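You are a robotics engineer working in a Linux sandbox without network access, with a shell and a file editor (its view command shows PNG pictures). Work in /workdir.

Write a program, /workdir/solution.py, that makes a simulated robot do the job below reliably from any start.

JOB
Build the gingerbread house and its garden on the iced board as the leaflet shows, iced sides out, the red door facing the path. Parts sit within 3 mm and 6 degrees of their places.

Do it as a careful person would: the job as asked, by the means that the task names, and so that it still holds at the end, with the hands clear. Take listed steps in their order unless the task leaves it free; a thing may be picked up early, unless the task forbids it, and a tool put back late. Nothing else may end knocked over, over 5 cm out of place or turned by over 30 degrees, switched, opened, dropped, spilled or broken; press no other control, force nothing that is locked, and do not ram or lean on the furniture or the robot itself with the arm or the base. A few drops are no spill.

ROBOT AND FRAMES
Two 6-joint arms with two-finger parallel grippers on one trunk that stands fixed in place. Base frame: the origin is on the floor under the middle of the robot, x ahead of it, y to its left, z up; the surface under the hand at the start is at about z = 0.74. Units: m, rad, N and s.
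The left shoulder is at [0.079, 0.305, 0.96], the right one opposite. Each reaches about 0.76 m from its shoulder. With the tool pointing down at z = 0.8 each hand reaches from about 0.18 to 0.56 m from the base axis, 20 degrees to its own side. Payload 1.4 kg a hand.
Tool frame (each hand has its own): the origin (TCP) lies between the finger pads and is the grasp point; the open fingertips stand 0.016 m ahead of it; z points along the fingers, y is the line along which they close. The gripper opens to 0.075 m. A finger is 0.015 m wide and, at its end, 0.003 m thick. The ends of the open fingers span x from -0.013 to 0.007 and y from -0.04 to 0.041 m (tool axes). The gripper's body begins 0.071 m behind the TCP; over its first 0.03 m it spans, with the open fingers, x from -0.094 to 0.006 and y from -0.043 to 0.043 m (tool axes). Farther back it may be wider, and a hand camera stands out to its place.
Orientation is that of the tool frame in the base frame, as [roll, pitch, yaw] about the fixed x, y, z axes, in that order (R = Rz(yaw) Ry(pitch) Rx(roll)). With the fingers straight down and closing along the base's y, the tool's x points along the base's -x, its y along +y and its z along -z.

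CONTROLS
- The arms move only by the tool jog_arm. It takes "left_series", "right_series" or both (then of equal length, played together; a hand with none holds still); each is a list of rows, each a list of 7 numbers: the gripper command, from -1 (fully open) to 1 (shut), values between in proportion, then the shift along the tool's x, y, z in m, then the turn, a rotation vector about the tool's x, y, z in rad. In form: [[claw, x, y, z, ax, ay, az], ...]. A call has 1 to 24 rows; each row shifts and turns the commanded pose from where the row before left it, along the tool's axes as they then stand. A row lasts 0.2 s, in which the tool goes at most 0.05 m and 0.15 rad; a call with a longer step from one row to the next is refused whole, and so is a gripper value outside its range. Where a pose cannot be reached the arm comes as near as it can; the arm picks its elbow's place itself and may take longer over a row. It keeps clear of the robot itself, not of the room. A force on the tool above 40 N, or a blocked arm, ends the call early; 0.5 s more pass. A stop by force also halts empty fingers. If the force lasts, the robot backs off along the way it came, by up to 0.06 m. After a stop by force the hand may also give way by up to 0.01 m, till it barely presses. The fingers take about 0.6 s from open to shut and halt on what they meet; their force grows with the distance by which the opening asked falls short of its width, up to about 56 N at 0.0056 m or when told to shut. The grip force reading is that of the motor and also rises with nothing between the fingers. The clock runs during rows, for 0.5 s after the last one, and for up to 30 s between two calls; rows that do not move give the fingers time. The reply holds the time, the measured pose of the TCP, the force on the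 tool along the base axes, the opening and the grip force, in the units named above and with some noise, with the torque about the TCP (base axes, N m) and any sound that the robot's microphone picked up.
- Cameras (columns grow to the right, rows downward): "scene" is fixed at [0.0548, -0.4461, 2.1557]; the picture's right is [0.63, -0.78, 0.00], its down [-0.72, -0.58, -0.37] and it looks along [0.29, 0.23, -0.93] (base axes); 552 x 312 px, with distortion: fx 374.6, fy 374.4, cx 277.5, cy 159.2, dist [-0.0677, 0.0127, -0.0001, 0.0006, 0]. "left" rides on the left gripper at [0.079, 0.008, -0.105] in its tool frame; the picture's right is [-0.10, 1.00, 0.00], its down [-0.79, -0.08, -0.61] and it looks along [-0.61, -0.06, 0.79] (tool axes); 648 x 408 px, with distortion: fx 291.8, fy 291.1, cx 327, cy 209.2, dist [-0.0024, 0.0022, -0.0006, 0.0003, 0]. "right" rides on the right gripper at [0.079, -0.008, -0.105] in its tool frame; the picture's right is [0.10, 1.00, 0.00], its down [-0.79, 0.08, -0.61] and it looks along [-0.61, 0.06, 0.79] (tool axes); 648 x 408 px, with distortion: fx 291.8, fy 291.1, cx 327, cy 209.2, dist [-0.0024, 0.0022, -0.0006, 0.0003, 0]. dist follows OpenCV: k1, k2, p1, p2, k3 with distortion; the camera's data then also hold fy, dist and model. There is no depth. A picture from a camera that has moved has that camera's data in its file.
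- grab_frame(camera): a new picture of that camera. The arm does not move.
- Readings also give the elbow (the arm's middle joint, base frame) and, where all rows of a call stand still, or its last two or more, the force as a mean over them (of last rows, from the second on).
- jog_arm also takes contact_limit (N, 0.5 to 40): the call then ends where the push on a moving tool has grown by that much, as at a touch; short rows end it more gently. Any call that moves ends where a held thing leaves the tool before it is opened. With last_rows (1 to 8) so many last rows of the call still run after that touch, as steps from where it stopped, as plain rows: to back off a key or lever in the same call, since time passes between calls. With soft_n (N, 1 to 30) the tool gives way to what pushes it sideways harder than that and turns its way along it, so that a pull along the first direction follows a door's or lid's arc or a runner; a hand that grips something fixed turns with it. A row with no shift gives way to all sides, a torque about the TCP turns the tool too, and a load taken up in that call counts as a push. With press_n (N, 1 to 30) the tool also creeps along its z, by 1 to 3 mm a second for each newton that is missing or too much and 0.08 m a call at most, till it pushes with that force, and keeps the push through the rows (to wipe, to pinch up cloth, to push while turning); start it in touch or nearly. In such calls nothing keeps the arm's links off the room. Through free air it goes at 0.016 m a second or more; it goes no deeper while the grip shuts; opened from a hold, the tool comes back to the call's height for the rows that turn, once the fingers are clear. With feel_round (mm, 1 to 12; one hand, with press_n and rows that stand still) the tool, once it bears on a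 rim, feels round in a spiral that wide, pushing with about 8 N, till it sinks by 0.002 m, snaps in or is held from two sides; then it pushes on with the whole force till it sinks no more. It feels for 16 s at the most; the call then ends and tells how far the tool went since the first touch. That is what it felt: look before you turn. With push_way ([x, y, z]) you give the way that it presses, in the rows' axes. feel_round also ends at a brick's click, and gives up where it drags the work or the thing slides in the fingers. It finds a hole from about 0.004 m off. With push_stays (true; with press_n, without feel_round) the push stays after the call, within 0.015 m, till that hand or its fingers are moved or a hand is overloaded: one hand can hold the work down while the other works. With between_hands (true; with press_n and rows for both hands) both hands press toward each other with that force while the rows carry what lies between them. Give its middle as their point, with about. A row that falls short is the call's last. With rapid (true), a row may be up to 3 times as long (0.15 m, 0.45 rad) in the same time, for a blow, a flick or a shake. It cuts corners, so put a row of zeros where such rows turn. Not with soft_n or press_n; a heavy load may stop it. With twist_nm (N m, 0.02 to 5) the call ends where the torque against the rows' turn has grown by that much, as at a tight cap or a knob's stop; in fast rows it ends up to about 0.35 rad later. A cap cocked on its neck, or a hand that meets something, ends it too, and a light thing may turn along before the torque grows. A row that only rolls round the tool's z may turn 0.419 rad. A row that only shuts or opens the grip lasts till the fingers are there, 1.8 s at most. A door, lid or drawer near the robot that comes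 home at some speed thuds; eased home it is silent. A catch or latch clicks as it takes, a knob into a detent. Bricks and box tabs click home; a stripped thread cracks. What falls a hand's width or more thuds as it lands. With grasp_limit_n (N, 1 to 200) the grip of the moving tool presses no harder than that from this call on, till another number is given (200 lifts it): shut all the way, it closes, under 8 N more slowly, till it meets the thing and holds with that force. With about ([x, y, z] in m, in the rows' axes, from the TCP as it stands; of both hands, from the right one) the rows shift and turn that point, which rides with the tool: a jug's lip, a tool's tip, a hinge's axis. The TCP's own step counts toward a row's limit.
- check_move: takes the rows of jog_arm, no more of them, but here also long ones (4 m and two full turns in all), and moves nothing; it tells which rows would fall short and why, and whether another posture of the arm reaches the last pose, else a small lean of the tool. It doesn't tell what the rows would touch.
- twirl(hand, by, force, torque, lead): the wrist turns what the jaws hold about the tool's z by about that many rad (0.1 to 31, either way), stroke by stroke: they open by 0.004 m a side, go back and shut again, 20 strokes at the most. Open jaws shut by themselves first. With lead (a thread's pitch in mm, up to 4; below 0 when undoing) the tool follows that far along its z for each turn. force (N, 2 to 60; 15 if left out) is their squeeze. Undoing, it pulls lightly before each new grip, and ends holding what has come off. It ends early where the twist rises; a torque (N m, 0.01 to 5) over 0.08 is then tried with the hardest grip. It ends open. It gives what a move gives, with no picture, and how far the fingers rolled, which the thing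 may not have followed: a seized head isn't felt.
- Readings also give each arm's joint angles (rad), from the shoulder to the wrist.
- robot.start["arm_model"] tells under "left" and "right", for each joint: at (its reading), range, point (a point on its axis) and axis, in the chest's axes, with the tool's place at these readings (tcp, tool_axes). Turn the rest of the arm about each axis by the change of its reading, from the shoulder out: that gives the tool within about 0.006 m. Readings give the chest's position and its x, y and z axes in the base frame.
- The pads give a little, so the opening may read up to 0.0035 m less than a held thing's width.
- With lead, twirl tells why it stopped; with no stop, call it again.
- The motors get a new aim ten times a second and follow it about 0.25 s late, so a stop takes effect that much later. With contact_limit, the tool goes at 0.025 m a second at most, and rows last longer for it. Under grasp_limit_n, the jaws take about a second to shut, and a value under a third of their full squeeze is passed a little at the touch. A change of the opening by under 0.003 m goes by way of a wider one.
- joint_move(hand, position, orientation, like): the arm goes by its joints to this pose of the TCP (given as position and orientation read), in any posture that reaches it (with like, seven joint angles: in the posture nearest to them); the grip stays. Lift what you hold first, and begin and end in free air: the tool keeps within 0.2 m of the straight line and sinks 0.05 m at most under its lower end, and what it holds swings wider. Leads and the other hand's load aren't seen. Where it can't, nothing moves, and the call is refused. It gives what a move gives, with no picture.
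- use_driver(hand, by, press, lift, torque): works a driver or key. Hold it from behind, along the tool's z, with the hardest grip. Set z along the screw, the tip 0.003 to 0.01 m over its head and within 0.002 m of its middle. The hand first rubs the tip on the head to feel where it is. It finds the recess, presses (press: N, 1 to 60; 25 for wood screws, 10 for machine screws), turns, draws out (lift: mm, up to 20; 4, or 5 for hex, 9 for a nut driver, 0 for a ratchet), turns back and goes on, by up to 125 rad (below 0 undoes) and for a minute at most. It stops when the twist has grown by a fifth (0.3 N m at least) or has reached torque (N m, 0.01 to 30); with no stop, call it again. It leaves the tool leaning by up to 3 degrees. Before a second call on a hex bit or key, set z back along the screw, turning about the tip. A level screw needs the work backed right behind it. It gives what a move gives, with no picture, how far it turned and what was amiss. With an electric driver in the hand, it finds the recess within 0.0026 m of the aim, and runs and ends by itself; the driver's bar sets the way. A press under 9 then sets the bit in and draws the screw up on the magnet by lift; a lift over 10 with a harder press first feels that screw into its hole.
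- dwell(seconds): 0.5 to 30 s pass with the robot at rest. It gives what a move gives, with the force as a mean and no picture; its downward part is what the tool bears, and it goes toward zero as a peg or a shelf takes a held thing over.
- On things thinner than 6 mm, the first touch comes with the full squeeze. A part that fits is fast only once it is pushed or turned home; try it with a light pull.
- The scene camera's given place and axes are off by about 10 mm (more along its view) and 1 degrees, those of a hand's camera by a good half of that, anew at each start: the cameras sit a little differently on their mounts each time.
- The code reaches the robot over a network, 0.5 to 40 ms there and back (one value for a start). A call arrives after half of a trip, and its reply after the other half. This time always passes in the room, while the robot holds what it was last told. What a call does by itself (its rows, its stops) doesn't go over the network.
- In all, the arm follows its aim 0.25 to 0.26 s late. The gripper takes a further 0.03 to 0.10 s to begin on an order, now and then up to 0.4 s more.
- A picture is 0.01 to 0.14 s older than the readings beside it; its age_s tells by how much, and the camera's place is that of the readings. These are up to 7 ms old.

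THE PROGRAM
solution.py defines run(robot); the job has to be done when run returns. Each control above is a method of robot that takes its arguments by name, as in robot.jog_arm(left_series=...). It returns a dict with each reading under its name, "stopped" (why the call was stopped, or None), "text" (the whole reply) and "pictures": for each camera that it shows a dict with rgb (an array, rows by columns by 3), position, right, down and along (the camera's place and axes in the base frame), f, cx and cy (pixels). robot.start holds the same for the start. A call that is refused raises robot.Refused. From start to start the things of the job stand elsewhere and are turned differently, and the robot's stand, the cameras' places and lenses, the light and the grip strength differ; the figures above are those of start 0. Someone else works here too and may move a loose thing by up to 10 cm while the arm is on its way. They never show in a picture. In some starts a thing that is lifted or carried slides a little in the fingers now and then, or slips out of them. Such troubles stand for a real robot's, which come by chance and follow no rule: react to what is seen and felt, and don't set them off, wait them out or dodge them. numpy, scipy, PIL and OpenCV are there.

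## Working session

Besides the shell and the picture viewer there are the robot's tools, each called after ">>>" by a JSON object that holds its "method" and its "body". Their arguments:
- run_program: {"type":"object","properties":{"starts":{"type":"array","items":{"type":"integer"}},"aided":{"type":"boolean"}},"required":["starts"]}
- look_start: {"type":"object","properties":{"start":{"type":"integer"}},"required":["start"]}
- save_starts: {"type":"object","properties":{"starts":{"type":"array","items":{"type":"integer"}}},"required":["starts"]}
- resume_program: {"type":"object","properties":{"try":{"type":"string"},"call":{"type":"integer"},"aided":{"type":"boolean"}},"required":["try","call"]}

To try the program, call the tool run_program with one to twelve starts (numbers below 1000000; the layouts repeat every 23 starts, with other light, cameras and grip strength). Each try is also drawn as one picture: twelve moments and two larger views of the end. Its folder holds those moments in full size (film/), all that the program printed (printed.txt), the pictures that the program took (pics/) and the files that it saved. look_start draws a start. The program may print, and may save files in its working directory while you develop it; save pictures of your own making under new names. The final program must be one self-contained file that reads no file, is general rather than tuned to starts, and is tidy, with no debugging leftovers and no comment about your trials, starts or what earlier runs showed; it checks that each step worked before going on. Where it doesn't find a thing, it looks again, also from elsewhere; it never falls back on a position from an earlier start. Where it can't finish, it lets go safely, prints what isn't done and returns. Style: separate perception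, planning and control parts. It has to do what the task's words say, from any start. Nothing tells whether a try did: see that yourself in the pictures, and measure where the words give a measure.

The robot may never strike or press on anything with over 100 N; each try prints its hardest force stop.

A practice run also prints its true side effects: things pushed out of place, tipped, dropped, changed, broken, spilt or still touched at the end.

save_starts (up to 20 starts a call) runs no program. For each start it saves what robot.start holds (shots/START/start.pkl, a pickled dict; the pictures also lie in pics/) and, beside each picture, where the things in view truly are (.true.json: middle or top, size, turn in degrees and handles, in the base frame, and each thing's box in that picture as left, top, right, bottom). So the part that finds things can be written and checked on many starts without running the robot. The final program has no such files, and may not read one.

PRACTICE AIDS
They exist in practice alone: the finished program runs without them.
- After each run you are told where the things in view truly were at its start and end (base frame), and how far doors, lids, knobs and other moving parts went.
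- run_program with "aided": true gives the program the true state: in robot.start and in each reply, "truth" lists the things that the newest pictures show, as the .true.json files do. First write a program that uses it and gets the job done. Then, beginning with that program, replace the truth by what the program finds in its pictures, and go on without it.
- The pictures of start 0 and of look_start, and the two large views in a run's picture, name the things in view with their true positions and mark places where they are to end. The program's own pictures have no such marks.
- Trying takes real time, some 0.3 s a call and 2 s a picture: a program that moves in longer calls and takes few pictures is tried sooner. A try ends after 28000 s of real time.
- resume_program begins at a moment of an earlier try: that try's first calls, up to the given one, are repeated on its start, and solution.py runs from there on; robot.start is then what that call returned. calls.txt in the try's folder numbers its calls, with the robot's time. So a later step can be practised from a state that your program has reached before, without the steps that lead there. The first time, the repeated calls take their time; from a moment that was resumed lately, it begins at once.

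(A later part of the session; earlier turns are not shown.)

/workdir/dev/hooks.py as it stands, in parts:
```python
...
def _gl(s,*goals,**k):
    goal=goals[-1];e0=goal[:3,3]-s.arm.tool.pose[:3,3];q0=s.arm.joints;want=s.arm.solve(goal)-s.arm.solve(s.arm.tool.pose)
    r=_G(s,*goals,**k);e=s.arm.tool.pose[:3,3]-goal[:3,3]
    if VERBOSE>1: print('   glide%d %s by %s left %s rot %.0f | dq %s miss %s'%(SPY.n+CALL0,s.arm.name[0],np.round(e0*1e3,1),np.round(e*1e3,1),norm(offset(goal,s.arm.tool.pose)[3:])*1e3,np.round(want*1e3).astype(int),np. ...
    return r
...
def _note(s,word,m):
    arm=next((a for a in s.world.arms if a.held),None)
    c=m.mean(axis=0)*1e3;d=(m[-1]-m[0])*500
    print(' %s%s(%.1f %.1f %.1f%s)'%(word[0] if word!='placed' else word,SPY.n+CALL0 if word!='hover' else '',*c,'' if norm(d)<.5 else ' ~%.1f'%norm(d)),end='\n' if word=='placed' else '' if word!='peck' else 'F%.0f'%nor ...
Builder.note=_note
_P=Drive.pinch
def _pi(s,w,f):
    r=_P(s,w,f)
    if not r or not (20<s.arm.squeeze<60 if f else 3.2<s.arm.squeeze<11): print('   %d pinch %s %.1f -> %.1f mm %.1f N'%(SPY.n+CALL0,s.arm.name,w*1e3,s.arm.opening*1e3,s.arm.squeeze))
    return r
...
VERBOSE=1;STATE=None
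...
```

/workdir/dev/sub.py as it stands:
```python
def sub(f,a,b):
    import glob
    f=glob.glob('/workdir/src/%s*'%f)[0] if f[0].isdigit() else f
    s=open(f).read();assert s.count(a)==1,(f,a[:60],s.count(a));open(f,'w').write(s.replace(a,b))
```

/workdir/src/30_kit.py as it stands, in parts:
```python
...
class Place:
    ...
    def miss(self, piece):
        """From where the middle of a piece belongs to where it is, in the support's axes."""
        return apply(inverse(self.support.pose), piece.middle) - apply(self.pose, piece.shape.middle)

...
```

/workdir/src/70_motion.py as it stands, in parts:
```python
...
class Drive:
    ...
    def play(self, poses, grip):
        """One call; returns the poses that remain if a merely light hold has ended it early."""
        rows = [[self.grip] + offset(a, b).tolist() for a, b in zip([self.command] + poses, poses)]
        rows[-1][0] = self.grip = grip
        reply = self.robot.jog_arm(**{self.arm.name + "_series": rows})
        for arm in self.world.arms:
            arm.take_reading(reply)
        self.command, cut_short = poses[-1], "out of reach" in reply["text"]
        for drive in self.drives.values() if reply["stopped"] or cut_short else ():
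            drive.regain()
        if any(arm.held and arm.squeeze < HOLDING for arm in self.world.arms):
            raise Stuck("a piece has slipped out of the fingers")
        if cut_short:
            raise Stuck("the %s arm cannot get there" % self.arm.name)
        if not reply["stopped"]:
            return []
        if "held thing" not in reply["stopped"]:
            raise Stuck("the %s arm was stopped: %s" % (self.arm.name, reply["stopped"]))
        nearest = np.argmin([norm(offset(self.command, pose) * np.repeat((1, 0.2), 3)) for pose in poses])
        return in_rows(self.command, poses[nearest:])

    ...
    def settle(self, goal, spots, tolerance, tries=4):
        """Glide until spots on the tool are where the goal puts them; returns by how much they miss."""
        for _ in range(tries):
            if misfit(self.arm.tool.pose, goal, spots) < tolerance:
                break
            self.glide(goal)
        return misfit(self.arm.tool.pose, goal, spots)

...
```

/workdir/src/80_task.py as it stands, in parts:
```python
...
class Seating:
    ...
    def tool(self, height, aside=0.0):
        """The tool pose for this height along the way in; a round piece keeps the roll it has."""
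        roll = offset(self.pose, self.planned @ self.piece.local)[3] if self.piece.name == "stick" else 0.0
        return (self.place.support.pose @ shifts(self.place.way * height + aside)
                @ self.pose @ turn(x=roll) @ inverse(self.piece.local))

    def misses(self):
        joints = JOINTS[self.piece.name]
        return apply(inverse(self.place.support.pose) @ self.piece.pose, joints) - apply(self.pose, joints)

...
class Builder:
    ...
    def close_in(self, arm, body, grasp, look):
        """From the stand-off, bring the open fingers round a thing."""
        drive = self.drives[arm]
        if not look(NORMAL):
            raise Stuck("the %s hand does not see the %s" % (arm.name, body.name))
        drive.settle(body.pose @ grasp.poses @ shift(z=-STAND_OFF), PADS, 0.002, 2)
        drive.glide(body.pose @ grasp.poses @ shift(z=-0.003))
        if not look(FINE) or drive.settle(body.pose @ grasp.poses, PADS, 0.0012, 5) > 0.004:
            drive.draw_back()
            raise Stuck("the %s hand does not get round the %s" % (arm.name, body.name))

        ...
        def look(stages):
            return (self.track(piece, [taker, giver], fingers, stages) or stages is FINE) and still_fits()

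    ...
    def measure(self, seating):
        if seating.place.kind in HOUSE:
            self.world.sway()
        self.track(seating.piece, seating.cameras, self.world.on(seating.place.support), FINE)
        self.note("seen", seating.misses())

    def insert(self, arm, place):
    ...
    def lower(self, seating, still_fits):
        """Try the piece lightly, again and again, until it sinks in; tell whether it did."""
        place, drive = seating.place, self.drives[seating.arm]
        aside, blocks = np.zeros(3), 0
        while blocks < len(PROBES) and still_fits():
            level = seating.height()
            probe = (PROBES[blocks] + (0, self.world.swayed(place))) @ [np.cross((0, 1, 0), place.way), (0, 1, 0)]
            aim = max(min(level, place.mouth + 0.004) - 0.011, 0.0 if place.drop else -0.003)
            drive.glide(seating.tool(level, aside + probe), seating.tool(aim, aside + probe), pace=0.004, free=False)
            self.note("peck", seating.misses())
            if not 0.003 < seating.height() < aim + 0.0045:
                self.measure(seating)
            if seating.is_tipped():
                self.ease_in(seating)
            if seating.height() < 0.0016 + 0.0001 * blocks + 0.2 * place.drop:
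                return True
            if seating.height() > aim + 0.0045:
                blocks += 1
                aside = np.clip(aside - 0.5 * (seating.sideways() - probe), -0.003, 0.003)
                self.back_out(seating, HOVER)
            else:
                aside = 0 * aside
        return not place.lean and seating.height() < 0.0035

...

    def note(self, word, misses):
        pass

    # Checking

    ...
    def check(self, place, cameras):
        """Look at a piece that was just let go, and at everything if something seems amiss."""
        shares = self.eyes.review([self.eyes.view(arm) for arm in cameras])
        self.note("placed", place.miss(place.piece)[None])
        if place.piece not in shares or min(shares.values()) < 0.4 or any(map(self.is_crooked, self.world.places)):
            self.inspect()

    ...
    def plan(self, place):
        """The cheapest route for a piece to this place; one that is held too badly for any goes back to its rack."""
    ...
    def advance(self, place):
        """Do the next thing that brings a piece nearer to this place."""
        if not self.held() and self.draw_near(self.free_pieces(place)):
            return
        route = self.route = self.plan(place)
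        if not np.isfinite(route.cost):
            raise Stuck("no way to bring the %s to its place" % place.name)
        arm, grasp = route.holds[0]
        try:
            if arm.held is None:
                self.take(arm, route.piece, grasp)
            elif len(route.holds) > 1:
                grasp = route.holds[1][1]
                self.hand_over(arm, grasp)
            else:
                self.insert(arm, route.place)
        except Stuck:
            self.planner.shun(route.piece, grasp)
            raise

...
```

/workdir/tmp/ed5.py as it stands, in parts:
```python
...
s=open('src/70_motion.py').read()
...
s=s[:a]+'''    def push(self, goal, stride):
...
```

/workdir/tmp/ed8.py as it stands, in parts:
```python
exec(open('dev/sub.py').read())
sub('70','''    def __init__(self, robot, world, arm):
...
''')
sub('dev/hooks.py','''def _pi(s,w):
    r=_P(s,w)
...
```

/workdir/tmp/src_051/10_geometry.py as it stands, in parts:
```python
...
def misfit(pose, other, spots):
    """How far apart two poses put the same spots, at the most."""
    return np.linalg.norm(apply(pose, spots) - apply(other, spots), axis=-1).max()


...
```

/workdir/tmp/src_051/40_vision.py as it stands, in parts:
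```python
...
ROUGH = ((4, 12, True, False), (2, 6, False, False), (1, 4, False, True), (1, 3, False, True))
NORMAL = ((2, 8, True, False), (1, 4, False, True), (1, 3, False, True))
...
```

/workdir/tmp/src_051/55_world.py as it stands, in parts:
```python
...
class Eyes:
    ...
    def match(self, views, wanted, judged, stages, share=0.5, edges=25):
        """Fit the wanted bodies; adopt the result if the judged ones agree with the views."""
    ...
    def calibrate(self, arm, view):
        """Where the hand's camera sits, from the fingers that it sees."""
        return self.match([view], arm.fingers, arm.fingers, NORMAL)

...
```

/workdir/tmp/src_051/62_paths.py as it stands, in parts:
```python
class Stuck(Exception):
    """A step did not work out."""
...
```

```bash
cd /workdir && cp -r src tmp/src_053 && cat > tmp/ed9.py <<'E'
exec(open('dev/sub.py').read())
sub('55','return self.match([view], arm.fingers, arm.fingers, NORMAL)','return self.match([view], arm.fingers, arm.fingers, ROUGH)')
sub('70','''        """Glide until spots on the tool are where the goal puts them; returns by how much they miss."""
        for _ in range(tries):
            if misfit(self.arm.tool.pose, goal, spots) < tolerance:
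''','''        """Glide until spots on the tool are where the goal puts them; returns by how much they miss.

        A stretched arm tends to overshoot, so less is asked with each try."""
        for attempt in range(tries):
            if misfit(self.arm.tool.pose, goal, spots) < tolerance * (1 + 0.3 * attempt):
''')
sub('70','''        reply = self.robot.jog_arm(**{self.arm.name + "_series": rows})
''','''        try:
            reply = self.robot.jog_arm(**{self.arm.name + "_series": rows})
        except self.robot.Refused as refusal:
            raise Stuck("the %s arm would not move: %s" % (self.arm.name, refusal))
        self.grip = grip
''')
sub('70','rows[-1][0] = self.grip = grip','rows[-1][0] = grip')
sub('80','''        drive = self.drives[arm]
        if not look(NORMAL):''','''        drive, limit = self.drives[arm], 0.0028 if body.name == "stick" else 0.004
        if not look(NORMAL):''')
sub('80','PADS, 0.0012, 5) > 0.004:','PADS, 0.0012, 6) > limit:')
sub('80','''        self.note("seen", seating.misses())
''','')
sub('80','''            self.note("peck", seating.misses())
''','')
sub('80','''        self.note("placed", place.miss(place.piece)[None])
''','')
sub('80','''    def note(self, word, misses):
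        pass

''','')
sub('80','route = self.route = self.plan(place)','route = self.plan(place)')
sub('dev/hooks.py','Builder.note=_note\n','''_ME=Builder.measure
def _me(s,seating): _ME(s,seating);_note(s,'seen',seating.misses())
Builder.measure=_me
_LO=Builder.lower;SEAT=[None]
def _lo(s,seating,f):
    SEAT[0]=seating
    try: return _LO(s,seating,f)
    finally: SEAT[0]=None
Builder.lower=_lo
_CK=Builder.check
def _ck(s,place,c):
    piece=place.piece;_CK(s,place,c);_note(s,'placed',place.miss(piece)[None])
Builder.check=_ck
_PLAN=Builder.plan
def _plan(s,place): s.route=_PLAN(s,place);return s.route
Builder.plan=_plan
''')
sub('dev/hooks.py','''    if VERBOSE>1: print('   glide''','''    if SEAT[0] and k.get('pace')==0.004: _note(B,'peck',SEAT[0].misses())
    if VERBOSE>1: print('   glide''')
sub('dev/hooks.py','(20<s.arm.squeeze<60 if f','(8<s.arm.squeeze<60 if f')
E
python3 tmp/ed9.py && cat src/10_geometry.py src/20_shape.py
```

```text
import collections
import contextlib
import copy
import functools
import itertools
import types

import cv2
import numpy as np
from scipy.spatial.transform import Rotation

# ============================================================================
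# Geometry
# ============================================================================

MM = 1e-3
DEG = np.pi / 180
TABLE_Z = 0.74


def rot(vector):
    """Rotation matrix of a rotation vector."""
    return cv2.Rodrigues(np.asarray(vector, float))[0]


def rot_vector(matrix):
    return Rotation.from_matrix(matrix).as_rotvec()


def frame(position=(0, 0, 0), rotation=None):
    pose = np.eye(4)
    pose[:3, 3] = position
    if rotation is not None:
        pose[:3, :3] = rotation
    return pose


def shift(x=0.0, y=0.0, z=0.0):
    return frame((x, y, z))


def turn(x=0.0, y=0.0, z=0.0):
    return frame(rotation=rot((x, y, z)))


def shifts(vectors):
    """A stack of poses that only shift."""
    poses = np.tile(np.eye(4), np.shape(vectors)[:-1] + (1, 1))
    poses[..., :3, 3] = vectors
    return poses


def turns(axis, angles):
    """A stack of poses that only turn, about axis 0, 1 or 2."""
    poses = np.tile(np.eye(4), np.shape(angles) + (1, 1))
    i, j = (axis + 1) % 3, (axis + 2) % 3
    poses[..., i, i] = poses[..., j, j] = np.cos(angles)
    poses[..., j, i] = np.sin(angles)
    poses[..., i, j] = -poses[..., j, i]
    return poses


def inverse(pose):
    return np.linalg.inv(pose)


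def apply(pose, points):
    return np.asarray(points) @ pose[:3, :3].T + pose[:3, 3]


def nudge(step):
    """Pose of a six-vector: shift, then rotation vector."""
    return frame(step[:3], rot(step[3:]))


def nudges(steps):
    poses = shifts(steps[:, :3])
    poses[:, :3, :3] = Rotation.from_rotvec(steps[:, 3:]).as_matrix()
    return poses


def offset(a, b):
    """Six-vector that leads from pose a to pose b, in the axes of a."""
    step = inverse(a) @ b
    return np.r_[step[:3, 3], rot_vector(step[:3, :3])]


def between(a, b, count):
    """Poses in even steps from a to b, without a itself."""
    step = offset(a, b)
    return np.array([a @ nudge(step * k / count) for k in range(1, count + 1)])


def orthonormal(matrix):
    u, _, vt = np.linalg.svd(matrix)
    return u @ vt


def heading(pose):
    return np.arctan2(pose[1, 0], pose[0, 0])


def norm(vector):
    return float(np.linalg.norm(vector))


def misfit(pose, other, spots):
    """How far apart two poses put the same spots, at the most."""
    return np.linalg.norm(apply(pose, spots) - apply(other, spots), axis=-1).max()


class Boxes:
    """Oriented boxes; leading axes of the poses stand for alternatives."""

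    def __init__(self, poses, halves):
        self.poses, self.halves = poses, halves

    def at(self, poses):
        return Boxes(np.asarray(poses)[..., None, :, :] @ self.poses, self.halves)

    @staticmethod
    def join(parts):
        return Boxes(np.concatenate([part.poses for part in parts], axis=-3),
                     np.concatenate([part.halves for part in parts]))

    def gap(self, fixed, horizon=0.04):
        """For each alternative, a lower bound on its distance from the fixed boxes."""
        poses = self.poses.reshape(-1, len(self.halves), 4, 4)
        into = inverse(fixed.poses)
        gaps = np.full(len(poses), horizon)
        for first in range(0, len(poses), 200):
            part = poses[first:first + 200]
            centres = (part[..., 3] @ into[:, :3].reshape(-1, 4).T).reshape(part.shape[:2] + (-1, 3))
            outside = np.maximum(np.abs(centres) - fixed.halves, 0)
            reach = (np.linalg.norm(self.halves, axis=1) + horizon)[:, None]
            case, own, other = np.nonzero(np.einsum("...i,...i", outside, outside) < reach ** 2)
            np.minimum.at(gaps, first + case, separation(
                centres[case, own, other], into[other, :3, :3] @ part[case, own, :3, :3],
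                self.halves[own], fixed.halves[other], horizon))
        return gaps.reshape(self.poses.shape[:-3])


def separation(centres, axes, halves, fixed_halves, horizon):
    """Widest gap along any separating axis, between boxes and boxes at the origin."""
    sizes = np.abs(axes)
    gaps = np.maximum(
        np.abs(centres) - fixed_halves - np.einsum("nij,nj->ni", sizes, halves),
        np.abs(np.einsum("nij,ni->nj", axes, centres)) - halves
        - np.einsum("nij,ni->nj", sizes, fixed_halves)).max(axis=1, initial=-1)
    near = gaps < horizon
    axes = axes[near]
    ways = np.cross(np.eye(3)[None, :, None], axes.transpose(0, 2, 1)[:, None]).reshape(-1, 9, 3)
    ways /= np.maximum(np.linalg.norm(ways, axis=2, keepdims=True), 1e-9)
    skew = (np.abs(ways @ centres[near, :, None]) - np.abs(ways) @ fixed_halves[near, :, None]
            - np.abs(ways @ axes) @ halves[near, :, None])
    skew[np.abs(ways).sum(axis=2) < 0.5] = -1
    gaps[near] = np.maximum(gaps[near], skew[..., 0].max(axis=1, initial=-1))
    return gaps

# ============================================================================
# Shapes: faceted models, given in millimetres
# ============================================================================

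PAINT = {  # colour under full light, RGB
    "dough": (165, 95, 52), "icing": (215, 202, 190), "red": (165, 38, 34),
    "green": (66, 112, 52), "yellow": (205, 155, 48), "blue": (85, 125, 170),
    "pane": (228, 175, 55), "snow": (232, 228, 224), "hole": (35, 25, 22),
    "button": (140, 100, 85), "slate": (62, 62, 68), "wood": (195, 150, 105),
    "slot": (70, 50, 35), "metal": (72, 72, 72), "table": (120, 155, 136), "hidden": (90, 90, 90)}


def rectangle(x0, y0, x1, y1):
    return np.array([(x0, y0), (x1, y0), (x1, y1), (x0, y1)], float)


def arc(x, y, rx, ry=None, start=0, stop=360, count=10):
    closed = stop - start == 360
    angle = np.linspace(start, stop, count, endpoint=not closed) * DEG
    return np.c_[x + rx * np.cos(angle), y + (ry or rx) * np.sin(angle)]


def ribbon(line, width):
    """Outline of a stroke along a polyline."""
    line = np.asarray(line, float)
    steps = np.diff(line, axis=0)
    steps /= np.linalg.norm(steps, axis=1, keepdims=True)
    along = (np.r_[steps[:1], steps] + np.r_[steps, steps[-1:]]) / 2
    along /= np.sum(along ** 2, axis=1, keepdims=True)
    side = along[:, ::-1] * (width / 2, -width / 2)
    return np.r_[line + side, (line - side)[::-1]]


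def mirrored(half):
    """Full outline from its right half, listed from bottom to top."""
    half = np.asarray(half, float)
    return np.r_[half, (half[half[:, 0] > 0] * (-1, 1))[::-1]]


def anticlockwise(loop):
    loop = np.asarray(loop, float)
    ahead = np.roll(loop, -1, axis=0)
    area = np.sum(loop[:, 0] * ahead[:, 1] - loop[:, 1] * ahead[:, 0])
    return loop if area > 0 else loop[::-1]


def inset(loop, by):
    loop = anticlockwise(loop)
    return ribbon(np.r_[loop[-1:], loop, loop[:1]], 2 * by)[-2:len(loop) + 2:-1]


def cut(polygon, level, sign):
    """The part of a polygon whose last coordinate lies to one side of a level."""
    kept = []
    for a, b in zip(polygon, np.roll(polygon, -1, axis=0)):
        over_a, over_b = sign * (a[-1] - level), sign * (b[-1] - level)
        if over_a >= 0:
            kept.append(a)
        if over_a * over_b < 0:
            kept.append(a + (b - a) * over_a / (over_a - over_b))
    return np.array(kept)


class Shape:
    """Flat faces for drawing, and convex blocks for keeping clear."""

    def __init__(self):
        self.faces = []
        self.blocks = []
        self.loops = []

    def face(self, loops, paint):
        """A face; its first loop runs anticlockwise seen from outside."""
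        self.faces.append(([np.asarray(loop, float) * MM for loop in loops], paint))

    def loft(self, rings, paint, caps=True):
        """Skin over rings of points; paint may depend on ring and corner."""
        for level, (low, high) in enumerate(zip(rings, rings[1:])):
            for i in range(len(low)):
                j = (i + 1) % len(low)
                colour = paint(level, i) if callable(paint) else paint
                self.face([[low[i], low[j], high[j], high[i]]], colour)
        if caps:
            colour = paint(0, 0) if callable(paint) else paint
            self.face([rings[0][::-1]], colour)
            self.face([rings[-1]], colour)

    def box(self, low, high, paint, solid=True):
        outline = rectangle(low[0], low[1], high[0], high[1])
        self.loft([lying(outline, low[2]), lying(outline, high[2])], paint)
        if solid:
            self.block(low, high)

    def block(self, low, high, lean=0.0):
        """A box to keep clear of, leaning about the y axis."""
        low, high = np.array(low) * MM, np.array(high) * MM
        self.blocks.append((turn(y=lean) @ frame((low + high) / 2), (high - low) / 2))

    def panel(self, outline, holes=()):
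        """A biscuit that stands in the x-z plane; its iced side faces -y."""
        self.loops = loops = [anticlockwise(outline)] + [anticlockwise(h)[::-1] for h in holes]
        for loop in loops:
            self.loft([standing(loop, THICK / 2), standing(loop, -THICK / 2)], "dough", caps=False)
        self.face([standing(loop, -THICK / 2) for loop in loops], "dough")
        self.face([standing(loop, THICK / 2)[::-1] for loop in loops], "dough")

    def ice(self, outline, paint, height=0.4):
        """A flat patch of icing on a biscuit."""
        self.face([standing(anticlockwise(outline), -THICK / 2 - height)], paint)

    def pipe(self, line, width, height, paint="icing"):
        """A raised line of icing on a biscuit."""
        count = len(line)
        foot = standing(ribbon(line, width), -THICK / 2)
        crest = standing(ribbon(line, 0.55 * width), -THICK / 2 - height)
        rings = [(foot[-1 - i], crest[-1 - i], crest[i], foot[i]) for i in range(count)]
        for near, far in zip(rings, rings[1:]):
            for i in range(3):
                self.face([[near[i], near[i + 1], far[i + 1], far[i]]], paint)

    def sweet(self, x, z, paint, radius, height):
        """A round sweet on a biscuit."""
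        self.loft([standing(arc(x, z, r * radius, count=8), -THICK / 2 - h * height)
                   for r, h in ((1.03, 0), (0.9, 0.55), (0.5, 0.95))], paint)

    def candy(self, centres, sides, radius, phase):
        """A red and white twisted rod along a line in the x-z plane."""
        angle = np.linspace(0, 2 * np.pi, 13)
        steps = np.linalg.norm(np.diff(centres, axis=0), axis=1)
        grid = []
        for centre, side, run in zip(centres, sides, np.r_[0, np.cumsum(steps)]):
            ring = np.outer(np.cos(angle), side) + np.outer(np.sin(angle), (0, 1, 0))
            grid.append(np.c_[centre + 1.012 * radius * ring, (run + phase) / STRIPE - 2 * angle / np.pi])
        for low, high in zip(grid, grid[1:]):
            for i in range(12):
                quad = np.array([low[i], low[i + 1], high[i + 1], high[i]])
                for band in range(int(np.floor(quad[:, 3].min())), int(np.ceil(quad[:, 3].max()))):
                    strip = cut(cut(quad, band, 1), band + 1, -1)
                    if len(strip) > 2:
                        self.face([strip[:, :3]], "red" if band % 2 else "icing")
        self.face([grid[0][:0:-1, :3]], "icing")
        self.face([grid[-1][1:, :3]], "icing")

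    def finish(self):
        """Pack the faces into arrays."""
        starts, ends, owners, normals, centres = [], [], [], [], []
        for index, (loops, _) in enumerate(self.faces):
            for loop in loops:
                starts.append(loop)
                ends.append(np.roll(loop, -1, axis=0))
                owners.append(np.full(len(loop), index))
            normal = np.cross(loops[0], np.roll(loops[0], -1, axis=0)).sum(axis=0)
            normals.append(normal / (norm(normal) + 1e-15))
            centres.append(loops[0].mean(axis=0))
        self.starts, self.ends = np.concatenate(starts), np.concatenate(ends)
        self.owners = np.concatenate(owners)
        self.normals, self.centres = np.array(normals), np.array(centres)
        self.boxes = Boxes(*map(np.array, zip(*self.blocks)))
        self.corners = np.array(list(itertools.product(*zip(self.starts.min(axis=0), self.starts.max(axis=0)))))
        self.middle = self.corners.mean(axis=0)
        self.paints = np.array([list(PAINT).index(paint) for _, paint in self.faces])
        return self


def lying(outline, z):
    return np.c_[outline, np.full(len(outline), float(z))]


def standing(outline, y):
    return np.c_[outline[:, 0], np.full(len(outline), float(y)), outline[:, 1]]


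class Body:
    """A thing in a tree of poses."""

    def __init__(self, name, shape=None, parent=None, local=None):
        self.name, self.shape, self.parent = name, shape, parent
        self.local = np.eye(4) if local is None else local

    @property
    def pose(self):
        return self.local if self.parent is None else self.parent.pose @ self.local

    @property
    def middle(self):
        return apply(self.pose, self.shape.middle)

    def put(self, pose):
        self.local = pose if self.parent is None else inverse(self.parent.pose) @ pose

    def rides_on(self, other):
        return self is other or (self.parent is not None and self.parent.rides_on(other))

    def boxes(self):
        return self.shape.boxes.at(self.pose)

    @contextlib.contextmanager
    def supposed(self, pose):
        """For a while, the body counts as being at this pose."""
        before = self.local
        self.put(pose)
        try:
            yield
        finally:
            self.local = before

    def move(self, step):
        self.local = self.local @ nudge(step)

    def attach(self, parent):
        """Hang the body on another parent without moving it."""
        pose = self.pose
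        self.parent = parent
        self.put(pose)
```

```bash
cd /workdir && ls && wc -l src/*.py && cat dev/build.py
```

```text
dev
pics
runs
shots
solution.py
src
src_040
start0
tmp
   158 src/10_geometry.py
   216 src/20_shape.py
   342 src/30_kit.py
   603 src/40_vision.py
   198 src/50_arm.py
   236 src/55_world.py
   346 src/60_plan.py
   162 src/62_paths.py
   156 src/70_motion.py
   590 src/80_task.py
  3007 total
"""build.py EXPERIMENT [TRY CALL] : writes solution.py with hooks; build.py final"""
import sys,glob,pickle,zlib,base64
s=''.join(open(f).read() for f in sorted(glob.glob('/workdir/src/*.py')))
if sys.argv[1]!='final':
    s+=open('/workdir/dev/hooks.py').read()+open('/workdir/dev/'+sys.argv[1]+'.py').read()
    if len(sys.argv)>2:
        L=pickle.loads(zlib.decompress(open('/workdir/runs/%s/log.pkl'%sys.argv[2],'rb').read()));c=int(sys.argv[3])
        st=L.get('start')
        if st is None:
            st=pickle.load(open('/workdir/shots/%s/start.pkl'%sys.argv[2].split('start')[1],'rb'))
            for p in st['pictures'].values(): p['rgb']=p['rgb'].shape
        s+='\nCALL0=%d\nSTATE=%r\n'%(c,base64.b64encode(zlib.compress(pickle.dumps((st,L['states'][c])))).decode())
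compile(s,'solution.py','exec');open('/workdir/solution.py','w').write(s);print(len(s.split('\n')),'lines')
```

```bash
cd /workdir && cat src/80_task.py
```

```text
# ============================================================================
# The task
# ============================================================================

PADS = np.array([(0, 0, 0.012), (0.007, 0, -0.02), (-0.03, 0, -0.02)])
NUDGED = np.array([0.002, 0.002, 0, 0, 0, 0.01])
SHOVED = np.array([0.012, 0.012, 0, 0, 0, 0.12])
HOOK = np.array([0.02, 0, 0.052])
SHIFTED = 0.008  # a thing that is found this far off calls for a new plan
SETBACK = 2.5    # and so does a step that turns out this much costlier
PROBES = [0.0004 * np.sqrt(max(k - 2, 0)) * np.array([np.cos(2.4 * k), np.sin(2.4 * k)]) for k in range(18)]


class Seating:
    """How a held piece stands to the pose in which it is to be let go; in the axes of the support."""

    def __init__(self, arm, place, pose):
        self.arm, self.piece, self.place, self.pose = arm, arm.held, place, pose
        self.planned = pose @ inverse(arm.held.local)
        self.cameras = [arm]

    def tool(self, height, aside=0.0):
        """The tool pose for this height along the way in; a round piece keeps the roll it has."""
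        roll = offset(self.pose, self.planned @ self.piece.local)[3] if self.piece.name == "stick" else 0.0
        return (self.place.support.pose @ shifts(self.place.way * height + aside)
                @ self.pose @ turn(x=roll) @ inverse(self.piece.local))

    def misses(self):
        joints = JOINTS[self.piece.name]
        return apply(inverse(self.place.support.pose) @ self.piece.pose, joints) - apply(self.pose, joints)

    def height(self):
        return (self.misses() @ self.place.way).mean()

    def sideways(self):
        return self.misses().mean(axis=0) - self.place.way * self.height()

    def is_centred(self):
        """Whether the piece is true in those ways that its place does not see to."""
        if self.piece.name == "cane":
            return abs(offset(self.place.support.pose @ self.pose, self.piece.pose)[5]) < 2 * DEG
        return not self.place.loose or norm(self.sideways()) < 0.001

    def is_tipped(self):
        """Whether a fence has one end of its tenon in the slot and the other on the rim."""
        heights = self.misses() @ self.place.way
        return self.piece.name == "fence" and heights.min() < 0.006 and np.ptp(heights) > 0.004


class Builder:
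    def __init__(self, robot):
        self.start = robot.start
        self.world = World(robot.start)
        self.eyes = Eyes(robot, self.world)
        self.planner = Planner(self.world)
        self.drives = {}
        for arm in self.world.arms:
            self.drives[arm] = Drive(robot, self.world, arm, self.drives)
        self.poor_posts = []
        self.attempts = collections.Counter()
        self.origins = {rack: np.eye(4) for rack in self.world.racks}  # where it stood, in its own frame

    # Getting about

    def go(self, arm, *postures):
        """Take the arm to the first of these postures that it has a way to; the other one makes way if it must."""
        world, other = self.world, self.world.other(arm)
        in_the_way = arm.boxes(postures[0]).gap(other.boxes(), 0.07) < 0.07 and not other.held
        path = None if in_the_way else find_path(world, arm, postures[0])
        if path is None:
            self.drives[other].travel(find_path(world, other, REST) or [])
            paths = (find_path(world, arm, posture, gap) for gap in (0.003, 0.001) for posture in postures)
            path = next(filter(None, paths), None)
        if path is None:
            raise Stuck("no free way for the %s arm" % arm.name)
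        self.drives[arm].travel(path)

    def tour(self, spot, distance, arms=None):
        """Yield one view of a spot after another, each from somewhere else."""
        world = self.world
        for arm in arms or sorted(world.arms, key=lambda arm: -arm.side * spot[1]):
            for posture in overviews(world, arm, spot, distance) if arm.held is None else ():
                with contextlib.suppress(Stuck):
                    self.go(arm, posture)
                    if arm.opening < 0.06:
                        self.drives[arm].jaws(FULL_OPENING)
                    yield self.eyes.view(arm)

    # Finding things

    def survey(self):
        """Find the board, the racks and the leaflet, and learn how the arms err."""
        world, eyes = self.world, self.eyes
        overhead = View(self.start["pictures"]["scene"], world.overhead, [])
        for body in [world.board] + world.racks + [world.leaflet]:
            eyes.find(overhead, body)
        for arm in world.arms:
            eyes.calibrate(arm, arm.sight)
        for arm in world.arms[::-1]:
            self.locate(world.board, [arm])
            for rack in world.racks:
                if rack in world.unknown or rack.pose[1, 3] * arm.side > 0:
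                    self.locate(rack)
            self.go(arm, REST)
        if world.leaflet in world.unknown:
            eyes.find(eyes.view(), world.leaflet)

    def locate(self, body, arms=None):
        """Measure the board or a rack with a hand's camera; if it is not there, search for it."""
        world, eyes, members = self.world, self.eyes, self.world.on(body)
        if body not in world.unknown:
            for view in itertools.islice(self.tour(body.middle, 0.3, arms), 2):
                if eyes.match([view], members, members, ROUGH, 0.6, 80) or eyes.find(view, body):
                    return
        for arm in world.arms:
            self.go(arm, REST)
        spots = [(0.5, y, TABLE_Z) for y in (0, 0.33, -0.33)]
        if eyes.find(eyes.view(), body):
            spots.insert(0, body.middle)
        for spot in spots:
            for view in itertools.islice(self.tour(np.array(spot), 0.33), 2):
                if eyes.find(view, body):
                    return
        raise Stuck("the %s is nowhere to be seen" % body.name)

    def relocate(self, rack):
        """Measure a rack that has been moved."""
        self.world.belief.loosen(rack, SHOVED)
        for piece in self.world.on(rack)[1:]:
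            self.world.rattle(piece)
        self.locate(rack)

    def search(self, piece):
        """Find a piece that has fallen or been moved."""
        world, eyes = self.world, self.eyes
        below = np.r_[piece.middle[:2], TABLE_Z]
        for spot in [below] + [np.array((0.45, y, TABLE_Z)) for y in (0, 0.33, -0.33)]:
            for view in itertools.islice(self.tour(spot, 0.28), 3):
                standing_ = [body for body in world.things() if body is not world.leaflet]
                eyes.match([view], standing_, standing_, NORMAL)
                if eyes.find_stray([view], piece):
                    return
        raise Stuck("the %s is nowhere to be seen" % piece.name)

    def sees(self, arm, body, stages, share=0.5):
        """Measure a thing that is to be handled, along with what it stands on and what else stands there."""
        world, support = self.world, body.parent or body
        members = world.on(support)
        if support in world.racks:
            world.belief.loosen(support, NUDGED)
        return self.eyes.match([self.eyes.view(arm)], members, members, stages, share)

    def watch(self, arm, others, tools):
        """Post the free hand where it sees the arm's piece at the last of these tool poses."""
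        world, piece, watcher = self.world, arm.held, self.world.other(arm)
        keep_out = Boxes.join([arm.boxes()] + [arm.boxes(arm.solve(tool)) for tool in tools])
        spots = np.array([*JOINTS[piece.name]] + [HOOK] * (piece.name == "cane"))
        with arm.supposed(arm.solve(tools[-1])):
            postures = viewpoint(world, watcher, piece, others, spots, keep_out,
                                 0.1 * sharpness(world, arm, piece, others), self.poor_posts)
        for posture in postures[:8]:
            path = find_path(world, watcher, posture)
            if path is not None:
                self.drives[watcher].travel(path)
                if watcher.opening < 0.06:
                    self.drives[watcher].jaws(FULL_OPENING)
                return [arm, watcher]
        return [arm]

    def track(self, piece, cameras, others, stages):
        return self.eyes.track([self.eyes.view(arm) for arm in cameras], piece, others, stages)

    def confirm(self, piece, cameras, others):
        """Make sure how a piece sits in the fingers after it was carried."""
        if not self.track(piece, cameras, others, NORMAL):
            raise Stuck("the %s cannot be made out in the fingers" % piece.name)

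    # Taking and passing

    def close_in(self, arm, body, grasp, look):
        """From the stand-off, bring the open fingers round a thing."""
        drive, limit = self.drives[arm], 0.0028 if body.name == "stick" else 0.004
        if not look(NORMAL):
            raise Stuck("the %s hand does not see the %s" % (arm.name, body.name))
        drive.settle(body.pose @ grasp.poses @ shift(z=-STAND_OFF), PADS, 0.002, 2)
        drive.glide(body.pose @ grasp.poses @ shift(z=-0.003))
        if not look(FINE) or drive.settle(body.pose @ grasp.poses, PADS, 0.0012, 6) > limit:
            drive.draw_back()
            raise Stuck("the %s hand does not get round the %s" % (arm.name, body.name))

    def reach_for(self, arm, body, grasp):
        """Bring the open fingers round a thing where it stands; returns False if it is found to have moved."""
        world, drive, support = self.world, self.drives[arm], body.parent or body
        planned = body.pose @ grasp.poses
        self.go(arm, look_out(world, arm, planned @ shift(z=-STAND_OFF), support))
        drive.prepare(grasp.openings)
        if body in world.pieces:
            world.rattle(body)
        if not self.sees(arm, body, NORMAL, 0.58) and support in world.racks:
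            self.relocate(support)
            drive.prepare(grasp.openings)
        if misfit(planned, body.pose @ grasp.poses, PADS) > SHIFTED:
            return False
        self.go(arm, arm.solve(body.pose @ grasp.poses @ shift(z=-STAND_OFF)))
        self.close_in(arm, body, grasp, lambda stages: self.sees(arm, body, stages))
        return True

    def grip(self, arm, piece, grasp):
        """Close the fingers, which centres the piece between them."""
        drive = self.drives[arm]
        if not drive.pinch(grasp.widths, piece.name in CANDY):
            drive.jaws(grasp.openings)
            self.world.jostle(piece, IN_HAND, arm.tool.pose)
            drive.draw_back()
            raise Stuck("the %s hand missed the %s" % (arm.name, piece.name))
        aside = offset(grasp.poses, inverse(piece.pose) @ arm.tool.pose) * (1, 0, 1, 0, 1, 0)
        piece.parent, piece.local = arm.tool, inverse(grasp.poses @ nudge(aside))
        arm.held, arm.width = piece, float(grasp.widths)
        self.world.jostle(piece, IN_HAND, arm.tool.pose)

    def let_go(self, arm):
        drive, arm.held = self.drives[arm], None
        drive.jaws(opening_to_leave(self.world, arm))
        drive.draw_back()

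    def set_down(self, arm):
        """Leave a piece on the table, for want of a better place."""
        self.go(arm, *resting_spots(self.world, arm), arm.joints)
        arm.held.attach(None)
        self.let_go(arm)

    def take(self, arm, piece, grasp):
        """Draw a piece out of where it stands; if it sticks, leave it there for another try."""
        world, drive, way_out = self.world, self.drives[arm], self.planner.way_out(piece)
        if not self.reach_for(arm, piece, grasp):
            return
        support, world.stands[piece], gripped = piece.parent, piece.pose, arm.tool.pose
        self.grip(arm, piece, grasp)
        if drive.push(shifts(way_out * 0.015 / norm(way_out)) @ gripped, 0.007) < 0.7:
            drive.glide(gripped, pace=0.004, free=False)
            piece.attach(support)
            piece.put(world.stands[piece])
            self.let_go(arm)
            raise Stuck("the %s sticks" % piece.name)
        lifted = shifts(way_out) @ gripped
        drive.glide(lifted, pace=0.006, free=False)
        drive.settle(lifted, PADS, 0.006, 2)

    def hand_over(self, giver, grasp):
        piece, taker = giver.held, self.world.other(giver)
        fingers = taker.fingers + giver.fingers
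        postures = self.planner.meeting(giver, grasp)
        if not postures:
            raise Stuck("the hands cannot meet")
        self.go(giver, postures[0])
        planned = present_grasp(giver)
        self.confirm(piece, self.watch(giver, giver.fingers, [giver.tool.pose])[-1:], fingers)

        def still_fits():
            return (self.planner.passing_cost(giver, present_grasp(giver), grasp)
                    < self.planner.passing_cost(giver, planned, grasp) + SETBACK)

        def look(stages):
            return (self.track(piece, [taker, giver], fingers, stages) or stages is FINE) and still_fits()

        if not still_fits():
            return
        self.drives[taker].prepare(grasp.openings)
        self.go(taker, taker.solve(piece.pose @ grasp.poses @ shift(z=-STAND_OFF - 0.01)))
        self.close_in(taker, piece, grasp, look)
        self.grip(taker, piece, grasp)
        self.let_go(giver)

    # Sliding the racks

    def shove(self, rack, goal):
        """Slide a rack over the table with open fingers, and note where it belongs."""
        world, (cost, arm, hold) = self.world, self.planner.shove(rack, goal)
        self.attempts[rack] += 1
        if not np.isfinite(cost):
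            raise Stuck("no way to slide the %s" % rack.name)
        move = offset(rack.pose, goal)
        if not self.reach_for(arm, rack, hold):
            return
        drive, start = self.drives[arm], rack.pose
        touch = until_touch(start @ hold.poses, arm.opening, np.sign(move[1]) * start[:3, 1],
                            Boxes.join([body.boxes() for body in world.on(rack)]))
        drive.glide(touch, pace=0.004)
        rack.move(move * drive.push(start @ nudge(move) @ inverse(start) @ touch, 0.012))
        drive.glide(rack.pose @ hold.poses, pace=0.004, free=False)
        drive.draw_back()
        self.relocate(rack)
        self.origins[rack] = inverse(rack.pose) @ start @ self.origins[rack]

    def draw_near(self, pieces):
        """Draw a rack nearer if none of these pieces is within easy reach; tell whether it was tried."""
        rack = pieces[0].parent
        if rack in self.world.racks and self.attempts[rack] < 3 and min(map(self.planner.reach_cost, pieces)) > 1.5:
            goal = self.planner.nearer_pose(rack)
            if goal is not None:
                self.shove(rack, goal)
                return True
        return False

    def displaced(self, rack):
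        move = offset(np.eye(4), self.origins[rack])
        return norm(move[:3]) > 0.025 or norm(move[3:]) > 15 * DEG

    # Putting in place

    def post_watch(self, seating, *heights):
        tools = [seating.tool(0) @ shift(z=-STAND_OFF)] + [seating.tool(height) for height in heights]
        seating.cameras = self.watch(seating.arm, self.world.on(seating.place.support), tools)

    def measure(self, seating):
        if seating.place.kind in HOUSE:
            self.world.sway()
        self.track(seating.piece, seating.cameras, self.world.on(seating.place.support), FINE)

    def insert(self, arm, place):
        """Put the held piece in its place, unless it turns out to sit too badly in the fingers."""
        world, drive = self.world, self.drives[arm]
        costs, poses = self.planner.leaves(arm, arm.held, place, present_grasp(arm), GRACE)
        seating = Seating(arm, place, poses[0])

        def still_fits():
            return self.planner.leaves(arm, arm.held, place, present_grasp(arm), GRACE)[0][0] <= costs[0] + SETBACK

        hovers = np.array([seating.tool(place.depth + gap) for gap in (0.04, 0.03, 0.02, 0.012)])
        if misfit(arm.tool.pose, hovers[-1], PADS) > 0.03:
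            hovers = arm.solve(hovers)
            merits = np.minimum(margin(hovers), 0.05) + np.minimum(arm.boxes(hovers).gap(world.obstacles()), 0.005)
            self.go(arm, *hovers[np.argsort(-merits, kind="stable")])
        self.post_watch(seating, 0, place.mouth)
        self.confirm(arm.held, seating.cameras, world.on(place.support))
        if not still_fits():
            return
        drive.glide(seating.tool(seating.height()), seating.tool(place.mouth + HOVER + 0.002), pace=0.006)
        self.measure(seating)
        if self.lower(seating, still_fits):
            self.centre(seating)
            return self.release(seating)
        self.back_out(seating, place.depth + 2 * HOVER - seating.height())
        if still_fits():
            raise Stuck("the %s does not go in" % place.name)

    def lower(self, seating, still_fits):
        """Try the piece lightly, again and again, until it sinks in; tell whether it did."""
        place, drive = seating.place, self.drives[seating.arm]
        aside, blocks = np.zeros(3), 0
        while blocks < len(PROBES) and still_fits():
            level = seating.height()
            probe = (PROBES[blocks] + (0, self.world.swayed(place))) @ [np.cross((0, 1, 0), place.way), (0, 1, 0)]
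            aim = max(min(level, place.mouth + 0.004) - 0.011, 0.0 if place.drop else -0.003)
            drive.glide(seating.tool(level, aside + probe), seating.tool(aim, aside + probe), pace=0.004, free=False)
            if not 0.003 < seating.height() < aim + 0.0045:
                self.measure(seating)
            if seating.is_tipped():
                self.ease_in(seating)
            if seating.height() < 0.0016 + 0.0001 * blocks + 0.2 * place.drop:
                return True
            if seating.height() > aim + 0.0045:
                blocks += 1
                aside = np.clip(aside - 0.5 * (seating.sideways() - probe), -0.003, 0.003)
                self.back_out(seating, HOVER)
            else:
                aside = 0 * aside
        return not place.lean and seating.height() < 0.0035

    def ease_in(self, seating):
        """Slide a tipped piece towards its lower end, so that the other one drops in when it is let go."""
        piece, place, along = seating.piece, seating.place, seating.piece.pose[:3, 0]
        self.drives[seating.arm].glide(shifts(-0.003 * np.sign(along[2]) * along) @ seating.arm.tool.pose,
                                       pace=0.002, free=False)
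        piece.put(place.support.pose @ place.pose)

    def back_out(self, seating, by):
        way = seating.place.support.pose[:3, :3] @ seating.place.way
        self.drives[seating.arm].glide(shifts(0.004 * way) @ seating.arm.tool.pose,
                                       seating.tool(seating.height() + by), pace=0.007)

    def centre(self, seating):
        """Bring a piece that has room to shift or to turn to the middle of its place."""
        drive = self.drives[seating.arm]
        for step in range(5):
            if seating.is_centred():
                break
            if step:
                drive.press_on(seating.tool(seating.height()))
            else:
                drive.glide(seating.tool(0), pace=0.003, free=False)
            self.measure(seating)

    def release(self, seating):
        piece, place = seating.piece, seating.place.upright
        sunk = -place.way * (place.drop + seating.height()) * bool(place.drop)
        piece.attach(place.support)
        piece.local, place.piece = shifts(sunk) @ piece.local, piece
        self.world.jostle(piece, 2 * SEATED)
        self.let_go(seating.arm)
        if place.support is self.world.board:
            self.check(place, seating.cameras)

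    def stand_up(self, place):
        """Push a leaning gable upright with the fingertips, so that it drops into its slot."""
        piece, (cost, arm, hold, goal) = place.piece, self.planner.prod(place)
        if np.isfinite(cost) and self.reach_for(arm, piece, hold):
            drive = self.drives[arm]
            drive.glide(goal, pace=0.003, free=False)
            drive.settle(goal, PADS[:1], 0.0015, 2)
            drive.draw_back()
            piece.local = place.pose
            self.world.jostle(piece, 2 * SEATED + TIPPED)
            self.inspect()

    def adjust(self, place):
        """Set a piece true that is down in its place, without lifting it."""
        world, piece = self.world, place.piece
        arm, grasps = min(((arm, self.planner.takes(arm, piece, np.zeros(3), GRACE)) for arm in world.arms),
                          key=lambda choice: choice[1].costs.min())
        grasp = grasps[grasps.costs.argmin()]
        if grasp.costs < 12 and self.reach_for(arm, piece, grasp):
            self.grip(arm, piece, grasp)
            poses, held = place.poses(), inverse(place.support.pose) @ piece.pose
            seating = Seating(arm, place, poses[np.abs(poses - held).sum(axis=(1, 2)).argmin()])
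            try:
                self.post_watch(seating, 0)
                self.measure(seating)
                self.drives[arm].glide(seating.tool(0), pace=0.003, free=False)
                self.measure(seating)
                self.centre(seating)
            finally:
                self.release(seating)

    # Checking

    def is_crooked(self, place):
        return (place.piece is not None and self.attempts[place] < 3
                and not place.holds(place.piece, 0.0025 if place.loose or place.kind == "cane" else 0.003))

    def check(self, place, cameras):
        """Look at a piece that was just let go, and at everything if something seems amiss."""
        shares = self.eyes.review([self.eyes.view(arm) for arm in cameras])
        if place.piece not in shares or min(shares.values()) < 0.4 or any(map(self.is_crooked, self.world.places)):
            self.inspect()

    def inspect(self):
        """Look the work over from both sides, and free each place whose piece is not in it."""
        world, best = self.world, {}
        for arm in world.arms:
            for view in itertools.islice(self.tour(world.board.middle + (0, 0, 0.04), 0.24, [arm]), 1):
                for piece, share in self.eyes.review([view]).items():
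                    best[piece] = max(best.get(piece, 0), share)
            self.go(arm, REST)
        for piece, share in best.items():
            if share < 0.35:
                world.lose(piece)
            else:
                world.claim(piece)

    # The order of things

    def free_pieces(self, place):
        """The pieces that could fill a place; strays come first."""
        world = self.world
        placed = [other.piece for other in world.places]
        free = [piece for piece in world.pieces if piece.name == place.kind and piece not in placed]
        return [piece for piece in free if piece.parent not in world.racks] or free

    def plan(self, place):
        """The cheapest route for a piece to this place; one that is held too badly for any goes back to its rack."""
        world, planner = self.world, self.planner
        for arm in world.arms:
            if arm.held:
                starts = [(arm, present_grasp(arm))]
                route = planner.route(arm.held, place, starts)
                return route if np.isfinite(route.cost) else planner.route(arm.held, world.homes[arm.held], starts)
        return min((planner.route(piece, place, planner.first_holds(piece)) for piece in self.free_pieces(place)),
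                   key=lambda route: route.cost)

    def advance(self, place):
        """Do the next thing that brings a piece nearer to this place."""
        if not self.held() and self.draw_near(self.free_pieces(place)):
            return
        route = self.plan(place)
        if not np.isfinite(route.cost):
            raise Stuck("no way to bring the %s to its place" % place.name)
        arm, grasp = route.holds[0]
        try:
            if arm.held is None:
                self.take(arm, route.piece, grasp)
            elif len(route.holds) > 1:
                grasp = route.holds[1][1]
                self.hand_over(arm, grasp)
            else:
                self.insert(arm, route.place)
        except Stuck:
            self.planner.shun(route.piece, grasp)
            raise

    def recover(self):
        """After a mishap, settle which hand holds what; the free one is to watch from elsewhere."""
        world = self.world
        for arm in world.arms:
            if np.abs(self.drives[arm].lag()).max() > 0.05:
                self.drives[arm].regain()
            piece, other = arm.held, world.other(arm)
            if piece and arm.squeeze < HOLDING:
                arm.held = None
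                if other.held is piece:
                    piece.attach(other.tool)
                else:
                    world.lose(piece)
        for arm in world.arms:
            if arm.held and arm.held.parent is not arm.tool:
                self.let_go(arm)
            elif arm.held:
                self.poor_posts.append(world.other(arm).camera.pose[:3, 3])

    def held(self):
        return next((arm.held for arm in self.world.arms if arm.held), None)

    def next_place(self):
        """The first place, in the leaflet's order, that there is work to do for."""
        held = self.held()
        return next((place for place in self.world.places if (
            place.piece is None and place.kind == held.name if held else
            place.piece is None or self.is_crooked(place))), None)

    def step(self, place):
        """Do the next thing for a place; with none left, look whether all is well."""
        world = self.world
        missing = [body for body in [world.board] + world.racks + world.pieces if body in world.unknown]
        if missing:
            (self.search if missing[0] in world.pieces else self.locate)(missing[0])
        elif place is None:
            self.inspect()
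            return self.next_place() is None
        elif place.piece is None:
            self.advance(place)
        else:
            self.attempts[place] += 1
            (self.stand_up if place.props(place.piece) else self.adjust)(place)
        return False

    def build(self):
        mishaps = collections.Counter()
        with contextlib.suppress(Stuck):
            self.survey()
        for _ in range(150):
            place = self.next_place()
            try:
                if self.step(place):
                    return
            except Stuck as mishap:
                print("Trying again: %s." % mishap)
                mishaps[place] += 1
                with contextlib.suppress(Stuck):
                    self.recover()
                if mishaps[place] > 7:
                    return

    def tidy_up(self):
        """Put back what is still in a hand and the racks that were drawn near, and take both hands clear."""
        for _ in range(8):
            with contextlib.suppress(Stuck):
                self.recover()
                if self.held():
                    self.advance(self.world.homes[self.held()])
                for rack in self.world.racks:
                    if not self.held() and self.displaced(rack):
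                        self.shove(rack, rack.pose @ self.origins[rack])
        for arm in self.world.arms:
            with contextlib.suppress(Stuck):
                if arm.held:
                    self.set_down(arm)
                self.go(arm, REST)

    def undone(self):
        return [place.name for place in self.world.places if place.piece is None or not place.holds(place.piece)]


def run(robot):
    builder = Builder(robot)
    builder.build()
    builder.tidy_up()
    undone = builder.undone()
    print("Not done: %s." % ", ".join(undone) if undone else "The house and its garden are built.")
```

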